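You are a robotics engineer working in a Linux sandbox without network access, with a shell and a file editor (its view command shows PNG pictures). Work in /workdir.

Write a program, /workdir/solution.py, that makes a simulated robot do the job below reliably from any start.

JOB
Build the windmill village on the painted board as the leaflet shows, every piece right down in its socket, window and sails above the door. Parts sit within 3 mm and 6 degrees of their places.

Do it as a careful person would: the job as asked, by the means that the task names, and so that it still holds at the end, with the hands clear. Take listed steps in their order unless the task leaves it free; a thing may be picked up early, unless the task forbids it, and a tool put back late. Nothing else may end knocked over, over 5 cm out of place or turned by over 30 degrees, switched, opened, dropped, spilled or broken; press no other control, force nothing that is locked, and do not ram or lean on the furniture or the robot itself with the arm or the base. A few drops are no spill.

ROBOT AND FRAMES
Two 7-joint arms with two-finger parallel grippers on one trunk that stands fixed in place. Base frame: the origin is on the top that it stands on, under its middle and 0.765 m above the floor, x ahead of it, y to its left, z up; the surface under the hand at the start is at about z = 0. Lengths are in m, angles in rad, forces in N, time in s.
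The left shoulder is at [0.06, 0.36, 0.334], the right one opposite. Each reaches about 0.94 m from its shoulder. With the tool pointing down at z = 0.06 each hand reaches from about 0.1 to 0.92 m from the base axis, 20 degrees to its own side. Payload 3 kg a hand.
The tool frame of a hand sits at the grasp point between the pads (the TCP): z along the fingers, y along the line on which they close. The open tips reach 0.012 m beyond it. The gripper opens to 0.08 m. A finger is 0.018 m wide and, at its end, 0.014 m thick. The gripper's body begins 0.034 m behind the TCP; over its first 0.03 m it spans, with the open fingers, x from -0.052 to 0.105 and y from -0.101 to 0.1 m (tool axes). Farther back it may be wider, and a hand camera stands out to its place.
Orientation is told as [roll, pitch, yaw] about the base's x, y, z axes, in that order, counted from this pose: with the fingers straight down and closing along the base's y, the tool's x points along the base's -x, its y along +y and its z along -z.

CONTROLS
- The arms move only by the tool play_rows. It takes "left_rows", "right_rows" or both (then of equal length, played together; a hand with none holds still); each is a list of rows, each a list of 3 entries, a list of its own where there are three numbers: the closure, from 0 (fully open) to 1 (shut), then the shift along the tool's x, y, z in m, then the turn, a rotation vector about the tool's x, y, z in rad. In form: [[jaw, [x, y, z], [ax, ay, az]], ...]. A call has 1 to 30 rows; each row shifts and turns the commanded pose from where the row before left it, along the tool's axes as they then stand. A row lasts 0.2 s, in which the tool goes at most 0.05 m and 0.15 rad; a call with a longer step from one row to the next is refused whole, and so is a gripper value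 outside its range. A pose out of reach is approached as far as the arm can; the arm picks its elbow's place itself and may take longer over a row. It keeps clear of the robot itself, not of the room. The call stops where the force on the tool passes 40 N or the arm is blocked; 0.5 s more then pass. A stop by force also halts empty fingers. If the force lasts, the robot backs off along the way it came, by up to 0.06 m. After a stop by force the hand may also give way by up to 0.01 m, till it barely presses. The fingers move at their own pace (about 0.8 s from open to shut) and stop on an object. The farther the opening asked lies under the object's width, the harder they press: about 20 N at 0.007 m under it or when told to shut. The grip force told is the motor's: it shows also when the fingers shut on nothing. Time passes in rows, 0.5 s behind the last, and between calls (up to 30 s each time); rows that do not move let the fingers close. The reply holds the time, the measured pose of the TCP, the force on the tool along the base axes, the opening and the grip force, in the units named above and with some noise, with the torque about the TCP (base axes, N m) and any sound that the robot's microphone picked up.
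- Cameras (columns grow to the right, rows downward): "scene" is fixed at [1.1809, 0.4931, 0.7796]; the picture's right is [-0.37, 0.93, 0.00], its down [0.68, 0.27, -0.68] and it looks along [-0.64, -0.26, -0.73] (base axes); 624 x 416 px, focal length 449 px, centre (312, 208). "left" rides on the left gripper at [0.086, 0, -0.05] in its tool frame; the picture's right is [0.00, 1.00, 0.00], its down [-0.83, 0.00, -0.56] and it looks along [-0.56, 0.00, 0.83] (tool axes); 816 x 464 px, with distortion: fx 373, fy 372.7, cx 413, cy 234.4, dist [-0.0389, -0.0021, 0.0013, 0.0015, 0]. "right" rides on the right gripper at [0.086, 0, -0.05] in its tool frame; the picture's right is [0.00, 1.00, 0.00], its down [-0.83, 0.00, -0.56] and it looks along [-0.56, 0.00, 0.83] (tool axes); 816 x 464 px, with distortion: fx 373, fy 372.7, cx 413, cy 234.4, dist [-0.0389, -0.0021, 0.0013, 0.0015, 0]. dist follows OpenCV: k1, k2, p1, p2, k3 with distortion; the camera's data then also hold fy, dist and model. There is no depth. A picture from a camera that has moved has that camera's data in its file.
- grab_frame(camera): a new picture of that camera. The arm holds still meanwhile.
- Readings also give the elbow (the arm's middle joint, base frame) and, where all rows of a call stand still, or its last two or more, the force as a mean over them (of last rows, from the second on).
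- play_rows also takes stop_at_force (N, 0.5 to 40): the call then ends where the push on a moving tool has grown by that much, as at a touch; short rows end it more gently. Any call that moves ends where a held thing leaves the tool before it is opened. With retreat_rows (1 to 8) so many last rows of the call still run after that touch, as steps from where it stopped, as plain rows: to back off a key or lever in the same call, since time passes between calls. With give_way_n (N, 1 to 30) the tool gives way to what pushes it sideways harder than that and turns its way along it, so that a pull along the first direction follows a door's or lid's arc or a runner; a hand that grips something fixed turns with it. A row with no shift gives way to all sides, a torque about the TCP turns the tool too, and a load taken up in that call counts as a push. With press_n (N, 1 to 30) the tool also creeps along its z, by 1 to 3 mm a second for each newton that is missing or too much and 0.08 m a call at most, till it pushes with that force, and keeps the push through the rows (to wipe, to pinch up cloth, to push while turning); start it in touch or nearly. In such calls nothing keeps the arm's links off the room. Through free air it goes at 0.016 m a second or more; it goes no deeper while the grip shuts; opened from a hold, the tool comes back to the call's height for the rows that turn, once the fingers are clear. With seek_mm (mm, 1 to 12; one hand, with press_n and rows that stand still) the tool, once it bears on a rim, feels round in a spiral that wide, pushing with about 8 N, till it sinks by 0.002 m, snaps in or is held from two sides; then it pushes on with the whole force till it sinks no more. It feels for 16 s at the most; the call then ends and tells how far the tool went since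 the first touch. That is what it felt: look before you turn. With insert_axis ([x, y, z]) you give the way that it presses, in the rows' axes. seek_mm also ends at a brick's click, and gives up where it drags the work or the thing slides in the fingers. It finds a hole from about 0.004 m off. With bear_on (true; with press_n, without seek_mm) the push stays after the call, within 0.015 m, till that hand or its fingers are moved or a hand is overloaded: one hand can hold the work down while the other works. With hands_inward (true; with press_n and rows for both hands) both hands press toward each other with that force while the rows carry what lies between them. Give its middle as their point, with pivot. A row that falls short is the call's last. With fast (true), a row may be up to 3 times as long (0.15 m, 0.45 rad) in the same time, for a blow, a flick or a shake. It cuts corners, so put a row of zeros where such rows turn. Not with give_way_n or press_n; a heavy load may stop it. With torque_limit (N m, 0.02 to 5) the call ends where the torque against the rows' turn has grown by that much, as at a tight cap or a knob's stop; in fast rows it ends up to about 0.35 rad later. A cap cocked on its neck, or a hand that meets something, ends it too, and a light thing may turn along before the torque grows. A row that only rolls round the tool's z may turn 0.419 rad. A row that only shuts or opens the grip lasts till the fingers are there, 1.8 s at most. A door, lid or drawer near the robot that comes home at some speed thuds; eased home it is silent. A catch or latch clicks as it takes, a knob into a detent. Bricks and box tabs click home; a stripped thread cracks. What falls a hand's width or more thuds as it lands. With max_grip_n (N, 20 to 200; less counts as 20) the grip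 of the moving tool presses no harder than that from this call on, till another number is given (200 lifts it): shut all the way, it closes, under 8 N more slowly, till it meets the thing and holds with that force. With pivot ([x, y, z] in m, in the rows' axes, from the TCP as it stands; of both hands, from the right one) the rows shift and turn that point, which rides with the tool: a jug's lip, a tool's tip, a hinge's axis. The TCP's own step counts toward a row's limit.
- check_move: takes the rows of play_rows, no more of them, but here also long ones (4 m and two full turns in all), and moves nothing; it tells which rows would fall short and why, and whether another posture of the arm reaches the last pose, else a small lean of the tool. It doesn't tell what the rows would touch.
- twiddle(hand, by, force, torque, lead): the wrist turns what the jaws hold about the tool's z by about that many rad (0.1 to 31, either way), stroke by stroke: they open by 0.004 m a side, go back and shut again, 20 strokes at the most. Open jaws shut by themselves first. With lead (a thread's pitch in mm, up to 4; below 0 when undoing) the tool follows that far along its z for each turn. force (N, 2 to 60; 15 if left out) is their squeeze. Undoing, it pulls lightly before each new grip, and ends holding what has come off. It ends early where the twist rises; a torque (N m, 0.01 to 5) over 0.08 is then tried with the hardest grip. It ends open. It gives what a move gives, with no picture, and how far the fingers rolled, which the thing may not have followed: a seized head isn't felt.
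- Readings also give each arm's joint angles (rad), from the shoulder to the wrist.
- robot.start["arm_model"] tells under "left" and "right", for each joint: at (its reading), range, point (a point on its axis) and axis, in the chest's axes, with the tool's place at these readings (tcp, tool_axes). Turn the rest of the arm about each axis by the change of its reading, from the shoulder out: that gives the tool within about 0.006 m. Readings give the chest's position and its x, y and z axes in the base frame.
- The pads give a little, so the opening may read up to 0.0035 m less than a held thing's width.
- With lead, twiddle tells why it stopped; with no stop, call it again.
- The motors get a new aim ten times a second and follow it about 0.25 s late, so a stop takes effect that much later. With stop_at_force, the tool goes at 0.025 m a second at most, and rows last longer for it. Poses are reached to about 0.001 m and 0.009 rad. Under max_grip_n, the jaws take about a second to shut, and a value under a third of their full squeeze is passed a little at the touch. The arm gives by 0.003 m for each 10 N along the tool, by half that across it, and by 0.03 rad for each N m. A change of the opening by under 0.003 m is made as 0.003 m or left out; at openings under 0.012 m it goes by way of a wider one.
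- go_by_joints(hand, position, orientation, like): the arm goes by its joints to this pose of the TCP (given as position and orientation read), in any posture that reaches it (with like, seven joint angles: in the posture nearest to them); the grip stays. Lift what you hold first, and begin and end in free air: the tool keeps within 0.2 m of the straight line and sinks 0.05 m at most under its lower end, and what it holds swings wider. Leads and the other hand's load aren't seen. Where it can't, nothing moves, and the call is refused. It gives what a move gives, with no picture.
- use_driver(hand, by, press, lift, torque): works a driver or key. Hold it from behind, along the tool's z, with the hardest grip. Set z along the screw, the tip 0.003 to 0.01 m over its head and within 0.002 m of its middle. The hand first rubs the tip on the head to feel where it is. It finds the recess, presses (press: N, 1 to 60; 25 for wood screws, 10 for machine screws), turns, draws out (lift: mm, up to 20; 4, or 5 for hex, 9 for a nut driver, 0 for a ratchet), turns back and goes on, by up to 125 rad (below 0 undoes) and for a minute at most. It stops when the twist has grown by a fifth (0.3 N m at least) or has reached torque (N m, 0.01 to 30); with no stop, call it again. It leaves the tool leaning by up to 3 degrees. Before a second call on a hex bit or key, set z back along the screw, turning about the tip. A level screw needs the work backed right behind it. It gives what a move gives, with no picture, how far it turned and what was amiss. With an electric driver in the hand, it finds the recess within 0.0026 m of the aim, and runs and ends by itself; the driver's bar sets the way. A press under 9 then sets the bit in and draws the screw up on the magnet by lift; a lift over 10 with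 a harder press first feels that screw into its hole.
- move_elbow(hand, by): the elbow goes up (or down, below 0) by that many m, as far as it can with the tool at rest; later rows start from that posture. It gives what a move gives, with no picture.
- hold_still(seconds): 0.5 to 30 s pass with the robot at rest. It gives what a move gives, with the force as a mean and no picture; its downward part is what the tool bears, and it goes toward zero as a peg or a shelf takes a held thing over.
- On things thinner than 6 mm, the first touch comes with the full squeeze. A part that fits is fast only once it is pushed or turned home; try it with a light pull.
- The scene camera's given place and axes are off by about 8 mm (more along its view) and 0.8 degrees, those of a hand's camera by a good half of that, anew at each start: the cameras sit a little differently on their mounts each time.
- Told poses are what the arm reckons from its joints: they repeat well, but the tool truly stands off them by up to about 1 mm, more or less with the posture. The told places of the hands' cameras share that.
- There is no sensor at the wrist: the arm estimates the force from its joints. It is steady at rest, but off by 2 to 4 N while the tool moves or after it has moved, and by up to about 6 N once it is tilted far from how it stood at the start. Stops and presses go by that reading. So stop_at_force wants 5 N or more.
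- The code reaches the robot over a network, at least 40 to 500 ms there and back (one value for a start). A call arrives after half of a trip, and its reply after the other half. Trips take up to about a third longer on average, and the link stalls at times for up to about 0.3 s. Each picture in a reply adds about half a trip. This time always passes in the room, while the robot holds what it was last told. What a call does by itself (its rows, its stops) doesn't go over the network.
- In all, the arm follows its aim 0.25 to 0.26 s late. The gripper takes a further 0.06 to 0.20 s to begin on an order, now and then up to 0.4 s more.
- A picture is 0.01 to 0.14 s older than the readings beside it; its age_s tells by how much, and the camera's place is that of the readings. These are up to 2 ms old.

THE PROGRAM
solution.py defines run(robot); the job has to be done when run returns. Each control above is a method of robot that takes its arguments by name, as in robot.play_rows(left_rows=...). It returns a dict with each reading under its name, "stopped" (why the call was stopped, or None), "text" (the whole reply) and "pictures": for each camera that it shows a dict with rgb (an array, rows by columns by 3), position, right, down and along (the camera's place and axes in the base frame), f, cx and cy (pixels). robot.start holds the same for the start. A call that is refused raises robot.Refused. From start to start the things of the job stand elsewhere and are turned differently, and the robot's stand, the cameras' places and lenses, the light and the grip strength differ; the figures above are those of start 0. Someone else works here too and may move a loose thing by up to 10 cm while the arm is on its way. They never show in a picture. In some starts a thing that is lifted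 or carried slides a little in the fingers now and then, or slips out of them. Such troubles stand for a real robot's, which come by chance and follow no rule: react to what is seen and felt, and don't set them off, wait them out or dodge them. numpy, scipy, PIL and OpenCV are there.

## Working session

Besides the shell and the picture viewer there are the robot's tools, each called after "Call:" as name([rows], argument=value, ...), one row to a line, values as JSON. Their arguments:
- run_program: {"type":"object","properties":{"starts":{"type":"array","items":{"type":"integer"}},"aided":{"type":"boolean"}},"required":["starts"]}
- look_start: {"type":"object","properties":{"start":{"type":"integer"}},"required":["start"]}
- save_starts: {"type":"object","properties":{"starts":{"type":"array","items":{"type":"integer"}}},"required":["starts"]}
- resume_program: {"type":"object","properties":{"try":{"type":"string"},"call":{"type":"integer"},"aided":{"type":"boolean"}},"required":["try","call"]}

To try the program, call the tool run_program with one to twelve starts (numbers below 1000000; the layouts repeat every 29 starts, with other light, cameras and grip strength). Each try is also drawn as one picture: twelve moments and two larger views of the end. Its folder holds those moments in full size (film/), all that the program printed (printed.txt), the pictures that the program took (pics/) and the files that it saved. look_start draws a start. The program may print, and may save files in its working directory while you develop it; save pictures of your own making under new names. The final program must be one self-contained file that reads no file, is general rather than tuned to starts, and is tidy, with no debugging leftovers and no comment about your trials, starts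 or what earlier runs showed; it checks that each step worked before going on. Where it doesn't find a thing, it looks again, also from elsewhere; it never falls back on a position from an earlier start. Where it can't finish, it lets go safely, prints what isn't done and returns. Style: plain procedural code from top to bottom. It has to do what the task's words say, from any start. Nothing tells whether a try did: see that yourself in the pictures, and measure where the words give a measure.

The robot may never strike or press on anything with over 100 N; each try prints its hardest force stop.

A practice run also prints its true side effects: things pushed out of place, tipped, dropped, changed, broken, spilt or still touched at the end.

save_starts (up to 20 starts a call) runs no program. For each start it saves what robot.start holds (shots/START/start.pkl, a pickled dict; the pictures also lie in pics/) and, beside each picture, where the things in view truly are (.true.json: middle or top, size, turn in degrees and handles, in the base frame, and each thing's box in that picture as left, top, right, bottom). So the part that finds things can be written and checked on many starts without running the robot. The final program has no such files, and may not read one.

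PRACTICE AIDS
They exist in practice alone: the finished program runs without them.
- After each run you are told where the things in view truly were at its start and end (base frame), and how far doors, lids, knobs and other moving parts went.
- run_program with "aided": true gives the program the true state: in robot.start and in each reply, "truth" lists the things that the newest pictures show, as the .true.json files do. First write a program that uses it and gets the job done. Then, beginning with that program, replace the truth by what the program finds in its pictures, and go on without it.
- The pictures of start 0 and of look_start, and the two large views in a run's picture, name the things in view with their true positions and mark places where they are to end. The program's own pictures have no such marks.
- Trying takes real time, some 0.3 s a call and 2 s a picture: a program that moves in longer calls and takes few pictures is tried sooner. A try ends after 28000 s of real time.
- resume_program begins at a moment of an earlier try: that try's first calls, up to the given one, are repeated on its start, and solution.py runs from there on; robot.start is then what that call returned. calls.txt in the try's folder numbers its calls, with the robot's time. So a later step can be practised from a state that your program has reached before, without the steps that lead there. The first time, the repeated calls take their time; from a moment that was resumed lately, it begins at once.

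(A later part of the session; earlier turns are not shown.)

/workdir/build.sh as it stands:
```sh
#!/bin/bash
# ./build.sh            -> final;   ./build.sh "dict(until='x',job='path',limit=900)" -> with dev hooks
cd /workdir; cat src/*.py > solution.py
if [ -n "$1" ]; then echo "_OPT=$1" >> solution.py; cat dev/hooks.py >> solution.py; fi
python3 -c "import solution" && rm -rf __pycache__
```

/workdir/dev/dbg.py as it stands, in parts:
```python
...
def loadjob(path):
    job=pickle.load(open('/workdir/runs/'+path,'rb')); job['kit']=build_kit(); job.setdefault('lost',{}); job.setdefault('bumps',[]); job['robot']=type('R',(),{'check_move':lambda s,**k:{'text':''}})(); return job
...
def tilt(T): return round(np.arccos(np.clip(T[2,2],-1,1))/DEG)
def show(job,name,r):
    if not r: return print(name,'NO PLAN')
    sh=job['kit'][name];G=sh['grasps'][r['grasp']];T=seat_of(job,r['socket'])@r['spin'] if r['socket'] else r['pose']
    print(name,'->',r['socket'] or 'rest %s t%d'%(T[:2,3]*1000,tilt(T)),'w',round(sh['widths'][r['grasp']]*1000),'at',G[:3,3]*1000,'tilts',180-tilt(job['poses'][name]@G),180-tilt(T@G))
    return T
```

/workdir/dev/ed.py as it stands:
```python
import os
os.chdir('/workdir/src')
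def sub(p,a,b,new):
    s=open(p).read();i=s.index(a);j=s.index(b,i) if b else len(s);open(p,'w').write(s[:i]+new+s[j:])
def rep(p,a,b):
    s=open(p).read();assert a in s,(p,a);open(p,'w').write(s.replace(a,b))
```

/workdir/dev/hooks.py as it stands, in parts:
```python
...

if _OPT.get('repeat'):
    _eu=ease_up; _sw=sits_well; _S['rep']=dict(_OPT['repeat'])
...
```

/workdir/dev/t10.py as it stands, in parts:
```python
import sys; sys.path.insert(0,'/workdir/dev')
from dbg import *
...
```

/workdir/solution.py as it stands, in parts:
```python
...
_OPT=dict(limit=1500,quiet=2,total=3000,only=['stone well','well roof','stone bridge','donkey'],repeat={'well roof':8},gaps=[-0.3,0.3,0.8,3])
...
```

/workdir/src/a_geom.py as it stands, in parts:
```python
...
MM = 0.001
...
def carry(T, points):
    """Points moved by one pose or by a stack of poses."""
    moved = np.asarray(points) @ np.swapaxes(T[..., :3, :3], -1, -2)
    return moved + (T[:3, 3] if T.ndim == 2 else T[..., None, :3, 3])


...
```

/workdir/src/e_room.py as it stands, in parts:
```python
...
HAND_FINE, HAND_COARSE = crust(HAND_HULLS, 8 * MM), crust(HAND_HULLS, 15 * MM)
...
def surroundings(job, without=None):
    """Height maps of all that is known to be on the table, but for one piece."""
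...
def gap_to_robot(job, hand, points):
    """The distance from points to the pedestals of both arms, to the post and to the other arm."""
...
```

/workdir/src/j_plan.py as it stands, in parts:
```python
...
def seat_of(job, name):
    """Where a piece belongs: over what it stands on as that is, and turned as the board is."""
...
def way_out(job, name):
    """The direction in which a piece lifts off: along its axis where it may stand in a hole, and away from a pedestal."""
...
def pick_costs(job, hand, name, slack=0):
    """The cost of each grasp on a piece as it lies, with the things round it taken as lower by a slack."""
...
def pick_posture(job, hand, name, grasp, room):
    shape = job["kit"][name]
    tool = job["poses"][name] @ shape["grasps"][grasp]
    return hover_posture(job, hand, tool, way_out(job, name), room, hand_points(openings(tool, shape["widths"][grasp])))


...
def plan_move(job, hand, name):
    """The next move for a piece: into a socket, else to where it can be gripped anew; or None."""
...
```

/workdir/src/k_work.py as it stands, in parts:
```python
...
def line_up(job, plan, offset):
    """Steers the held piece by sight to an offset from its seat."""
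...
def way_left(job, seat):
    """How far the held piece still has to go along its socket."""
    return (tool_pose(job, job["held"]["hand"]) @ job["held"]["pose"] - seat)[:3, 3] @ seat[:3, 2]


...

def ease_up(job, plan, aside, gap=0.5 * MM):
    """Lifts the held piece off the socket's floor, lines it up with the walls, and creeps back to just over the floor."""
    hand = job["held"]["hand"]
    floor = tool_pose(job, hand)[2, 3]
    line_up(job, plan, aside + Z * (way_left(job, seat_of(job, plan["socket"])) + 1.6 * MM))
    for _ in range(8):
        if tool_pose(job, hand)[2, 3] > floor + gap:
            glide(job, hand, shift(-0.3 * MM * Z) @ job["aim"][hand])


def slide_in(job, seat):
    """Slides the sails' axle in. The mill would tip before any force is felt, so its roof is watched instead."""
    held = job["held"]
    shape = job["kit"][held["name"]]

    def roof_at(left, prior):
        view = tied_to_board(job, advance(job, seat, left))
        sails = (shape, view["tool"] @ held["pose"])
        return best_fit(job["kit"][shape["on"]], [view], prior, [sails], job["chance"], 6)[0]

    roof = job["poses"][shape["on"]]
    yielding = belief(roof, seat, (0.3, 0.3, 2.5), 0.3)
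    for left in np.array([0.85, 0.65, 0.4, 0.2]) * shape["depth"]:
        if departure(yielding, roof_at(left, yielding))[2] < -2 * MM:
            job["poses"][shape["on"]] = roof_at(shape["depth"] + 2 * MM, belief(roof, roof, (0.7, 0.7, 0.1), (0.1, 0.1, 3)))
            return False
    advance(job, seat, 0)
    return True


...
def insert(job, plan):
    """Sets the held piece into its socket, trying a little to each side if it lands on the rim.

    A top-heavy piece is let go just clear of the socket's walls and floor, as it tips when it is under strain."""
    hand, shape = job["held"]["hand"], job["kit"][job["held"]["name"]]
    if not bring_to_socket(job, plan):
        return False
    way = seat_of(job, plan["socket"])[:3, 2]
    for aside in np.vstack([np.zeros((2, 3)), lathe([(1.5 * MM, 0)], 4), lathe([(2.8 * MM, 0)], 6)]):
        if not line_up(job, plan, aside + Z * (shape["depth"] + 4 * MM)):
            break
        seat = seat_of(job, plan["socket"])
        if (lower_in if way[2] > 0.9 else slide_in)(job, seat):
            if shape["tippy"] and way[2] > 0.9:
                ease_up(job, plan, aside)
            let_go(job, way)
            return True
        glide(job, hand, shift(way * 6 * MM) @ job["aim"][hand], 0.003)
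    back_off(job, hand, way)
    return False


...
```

Call:
run_program(starts=[34,35,37,51])

```text
start 34: the program ran to its end; ended at 1344 s after 980 calls; force stops 0; side effects: none; picture: runs/024_start34/film.png
truly, at the start (base frame, m): painted village board middle [0.549, 0.183, 0.01], turned 180.0 degrees; mill tower foot middle [0.756, 0.404, 0.038], turned -146.0 degrees; mill tower top middle [0.874, 0.43, 0.033], turned -137.0 degrees; well roof middle [0.641, 0.359, 0.036], turned -112.0 degrees; mill roof middle [0.732, 0.276, 0.034], turned 157.0 degrees; sail cross middle [0.317, 0.326, 0.03], turned 179.0 degrees; tall cypress middle [0.35, 0.208, 0.071], turned 179.0 degrees; stone well middle [0.839, 0.298, 0.024], turned 84.0 degrees; stone bridge middle [0.154, 0.431, 0.02], turned 172.0 degrees; little olive tree middle [0.281, 0.164, 0.034], turned -54.0 degrees; clay donkey middle [0.214, 0.311, 0.037], turned -80.0 degrees; short cypress middle [0.838, 0.186, 0.02], turned 41.0 degrees; village piece tray middle [0.282, 0.319, 0.014], turned 179.0 degrees; windmill leaflet middle [0.549, -0.063, 0.133], turned -176.0 degrees; flower bunch middle [0.926, -0.019, 0.254], turned 90.0 degrees
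truly, at the end (base frame, m): painted village board middle [0.549, 0.183, 0.01], turned 180.0 degrees; mill tower foot middle [0.756, 0.404, 0.038], turned -146.0 degrees; mill tower top middle [0.874, 0.43, 0.033], turned -137.0 degrees; well roof middle [0.632, 0.23, 0.046], turned 0.0 degrees; mill roof middle [0.732, 0.276, 0.034], turned 157.0 degrees; sail cross middle [0.317, 0.326, 0.03], turned 179.0 degrees; tall cypress middle [0.35, 0.208, 0.071], turned 179.0 degrees; stone well middle [0.633, 0.231, 0.026], turned -66.0 degrees; stone bridge middle [0.491, 0.228, 0.026], turned 0.0 degrees; little olive tree middle [0.281, 0.164, 0.034], turned -54.0 degrees; clay donkey middle [0.557, 0.232, 0.039], turned -179.0 degrees; short cypress middle [0.838, 0.186, 0.02], turned 41.0 degrees
Not done: tower foot, tower top, mill roof, tall cypress, short cypress, olive tree, sail cross

start 35: the program ran to its end; ended at 1509 s after 1091 calls; force stops 0; side effects: none; picture: runs/024_start35/film.png
truly, at the start (base frame, m): painted village board middle [0.554, 0.202, 0.01], turned -179.0 degrees; mill tower foot middle [0.765, 0.411, 0.038], turned -146.0 degrees; mill tower top middle [0.873, 0.408, 0.033], turned 129.0 degrees; well roof middle [0.616, 0.373, 0.036], turned -167.0 degrees; mill roof middle [0.843, 0.298, 0.034], turned -179.0 degrees; sail cross middle [0.283, 0.324, 0.03], turned -177.0 degrees; tall cypress middle [0.333, 0.212, 0.071], turned 176.0 degrees; stone well middle [0.652, 0.433, 0.016], turned -32.0 degrees; stone bridge middle [0.181, 0.392, 0.024], turned 79.0 degrees; little olive tree middle [0.301, 0.117, 0.034], turned 122.0 degrees; clay donkey middle [0.361, 0.441, 0.037], turned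 123.0 degrees; short cypress middle [0.86, 0.223, 0.051], turned 179.0 degrees; windmill leaflet middle [0.54, -0.073, 0.133], turned 180.0 degrees; village piece tray middle [0.272, 0.327, 0.014], turned 176.0 degrees; flower bunch middle [0.926, -0.019, 0.254], turned 90.0 degrees
truly, at the end (base frame, m): painted village board middle [0.554, 0.202, 0.01], turned -179.0 degrees; mill tower foot middle [0.765, 0.411, 0.038], turned -146.0 degrees; mill tower top middle [0.873, 0.408, 0.033], turned 129.0 degrees; well roof middle [0.636, 0.257, 0.045], turned 1.0 degrees; mill roof middle [0.843, 0.298, 0.034], turned -179.0 degrees; sail cross middle [0.272, 0.328, 0.029], turned -176.0 degrees; tall cypress middle [0.311, 0.221, 0.07], turned 177.0 degrees; stone well middle [0.636, 0.251, 0.026], turned -166.0 degrees; stone bridge middle [0.495, 0.246, 0.026], turned 1.0 degrees; little olive tree middle [0.301, 0.117, 0.034], turned 122.0 degrees; clay donkey middle [0.56, 0.252, 0.039], turned -179.0 degrees; short cypress middle [0.86, 0.223, 0.051], turned 179.0 degrees; village piece tray middle [0.831, 0.314, 0.012], turned 179.0 degrees; windmill leaflet middle [0.54, -0.073, 0.133], turned 180.0 degrees; flower jug middle [0.946, -0.001, 0.101], turned 40.0 degrees; flower bunch middle [0.926, -0.019, 0.254], turned 90.0 degrees

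start 37: the program ran to its end; ended at 1538 s after 1016 calls; force stops 0; side effects: none; picture: runs/024_start37/film.png
truly, at the start (base frame, m): painted village board middle [0.556, 0.203, 0.01], turned 180.0 degrees; mill tower foot middle [0.66, 0.438, 0.03], turned 118.0 degrees; mill tower top middle [0.864, 0.401, 0.033], turned 129.0 degrees; well roof middle [0.654, 0.342, 0.036], turned -157.0 degrees; mill roof middle [0.764, 0.368, 0.034], turned -155.0 degrees; sail cross middle [0.307, 0.327, 0.03], turned 179.0 degrees; tall cypress middle [0.341, 0.209, 0.071], turned 179.0 degrees; stone well middle [0.849, 0.323, 0.024], turned -61.0 degrees; stone bridge middle [0.194, 0.269, 0.024], turned -97.0 degrees; little olive tree middle [0.229, 0.113, 0.034], turned -154.0 degrees; clay donkey middle [0.183, 0.341, 0.037], turned -69.0 degrees; short cypress middle [0.87, 0.259, 0.02], turned 37.0 degrees; windmill leaflet middle [0.525, -0.056, 0.133], turned -179.0 degrees; village piece tray middle [0.272, 0.319, 0.014], turned 179.0 degrees; flower bunch middle [0.926, -0.019, 0.254], turned 90.0 degrees; flower jug middle [0.946, -0.001, 0.101], turned 40.0 degrees
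truly, at the end (base frame, m): painted village board middle [0.556, 0.203, 0.01], turned 180.0 degrees; mill tower foot middle [0.66, 0.438, 0.03], turned 118.0 degrees; mill tower top middle [0.864, 0.401, 0.033], turned 129.0 degrees; well roof middle [0.639, 0.246, 0.045], turned 0.0 degrees; mill roof middle [0.764, 0.368, 0.034], turned -155.0 degrees; sail cross middle [0.307, 0.327, 0.03], turned 179.0 degrees; tall cypress middle [0.341, 0.209, 0.071], turned 179.0 degrees; stone well middle [0.64, 0.251, 0.026], turned -43.0 degrees; stone bridge middle [0.498, 0.249, 0.026], turned 0.0 degrees; little olive tree middle [0.229, 0.113, 0.034], turned -154.0 degrees; clay donkey middle [0.183, 0.341, 0.037], turned -69.0 degrees; short cypress middle [0.87, 0.259, 0.02], turned 37.0 degrees; village piece tray middle [0.272, 0.319, 0.014], turned 179.0 degrees

start 51: the program ran to its end; ended at 1563 s after 1023 calls; force stops 0; side effects: none; picture: runs/024_start51/film.png
truly, at the start (base frame, m): painted village board middle [0.549, 0.183, 0.01], turned -180.0 degrees; mill tower foot middle [0.634, 0.37, 0.03], turned -85.0 degrees; mill tower top middle [0.769, 0.309, 0.033], turned 124.0 degrees; well roof middle [0.789, 0.427, 0.021], turned 156.0 degrees; mill roof middle [0.519, 0.414, 0.026], turned -108.0 degrees; sail cross middle [0.28, 0.42, 0.03], turned -28.0 degrees; tall cypress middle [0.35, 0.208, 0.071], turned 179.0 degrees; stone well middle [0.859, 0.274, 0.024], turned 168.0 degrees; stone bridge middle [0.177, 0.299, 0.02], turned -180.0 degrees; little olive tree middle [0.276, 0.15, 0.034], turned 149.0 degrees; clay donkey middle [0.168, 0.415, 0.021], turned -85.0 degrees; short cypress middle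 [0.832, 0.367, 0.02], turned 88.0 degrees; windmill leaflet middle [0.526, -0.04, 0.133], turned 177.0 degrees; flower bunch middle [0.926, -0.019, 0.254], turned 90.0 degrees; village piece tray middle [0.282, 0.319, 0.014], turned 179.0 degrees; flower jug middle [0.946, -0.001, 0.101], turned 40.0 degrees
truly, at the end (base frame, m): painted village board middle [0.549, 0.183, 0.01], turned 180.0 degrees; mill tower foot middle [0.634, 0.37, 0.03], turned -85.0 degrees; mill tower top middle [0.769, 0.309, 0.033], turned 124.0 degrees; well roof middle [0.632, 0.231, 0.046], turned 0.0 degrees; mill roof middle [0.519, 0.414, 0.026], turned -108.0 degrees; sail cross middle [0.284, 0.42, 0.03], turned -27.0 degrees; tall cypress middle [0.356, 0.208, 0.071], turned 179.0 degrees; stone well middle [0.633, 0.231, 0.026], turned 0.0 degrees; stone bridge middle [0.491, 0.228, 0.026], turned 0.0 degrees; little olive tree middle [0.276, 0.15, 0.034], turned 149.0 degrees; clay donkey middle [0.171, 0.414, 0.021], turned -85.0 degrees; short cypress middle [0.832, 0.367, 0.02], turned 88.0 degrees
```

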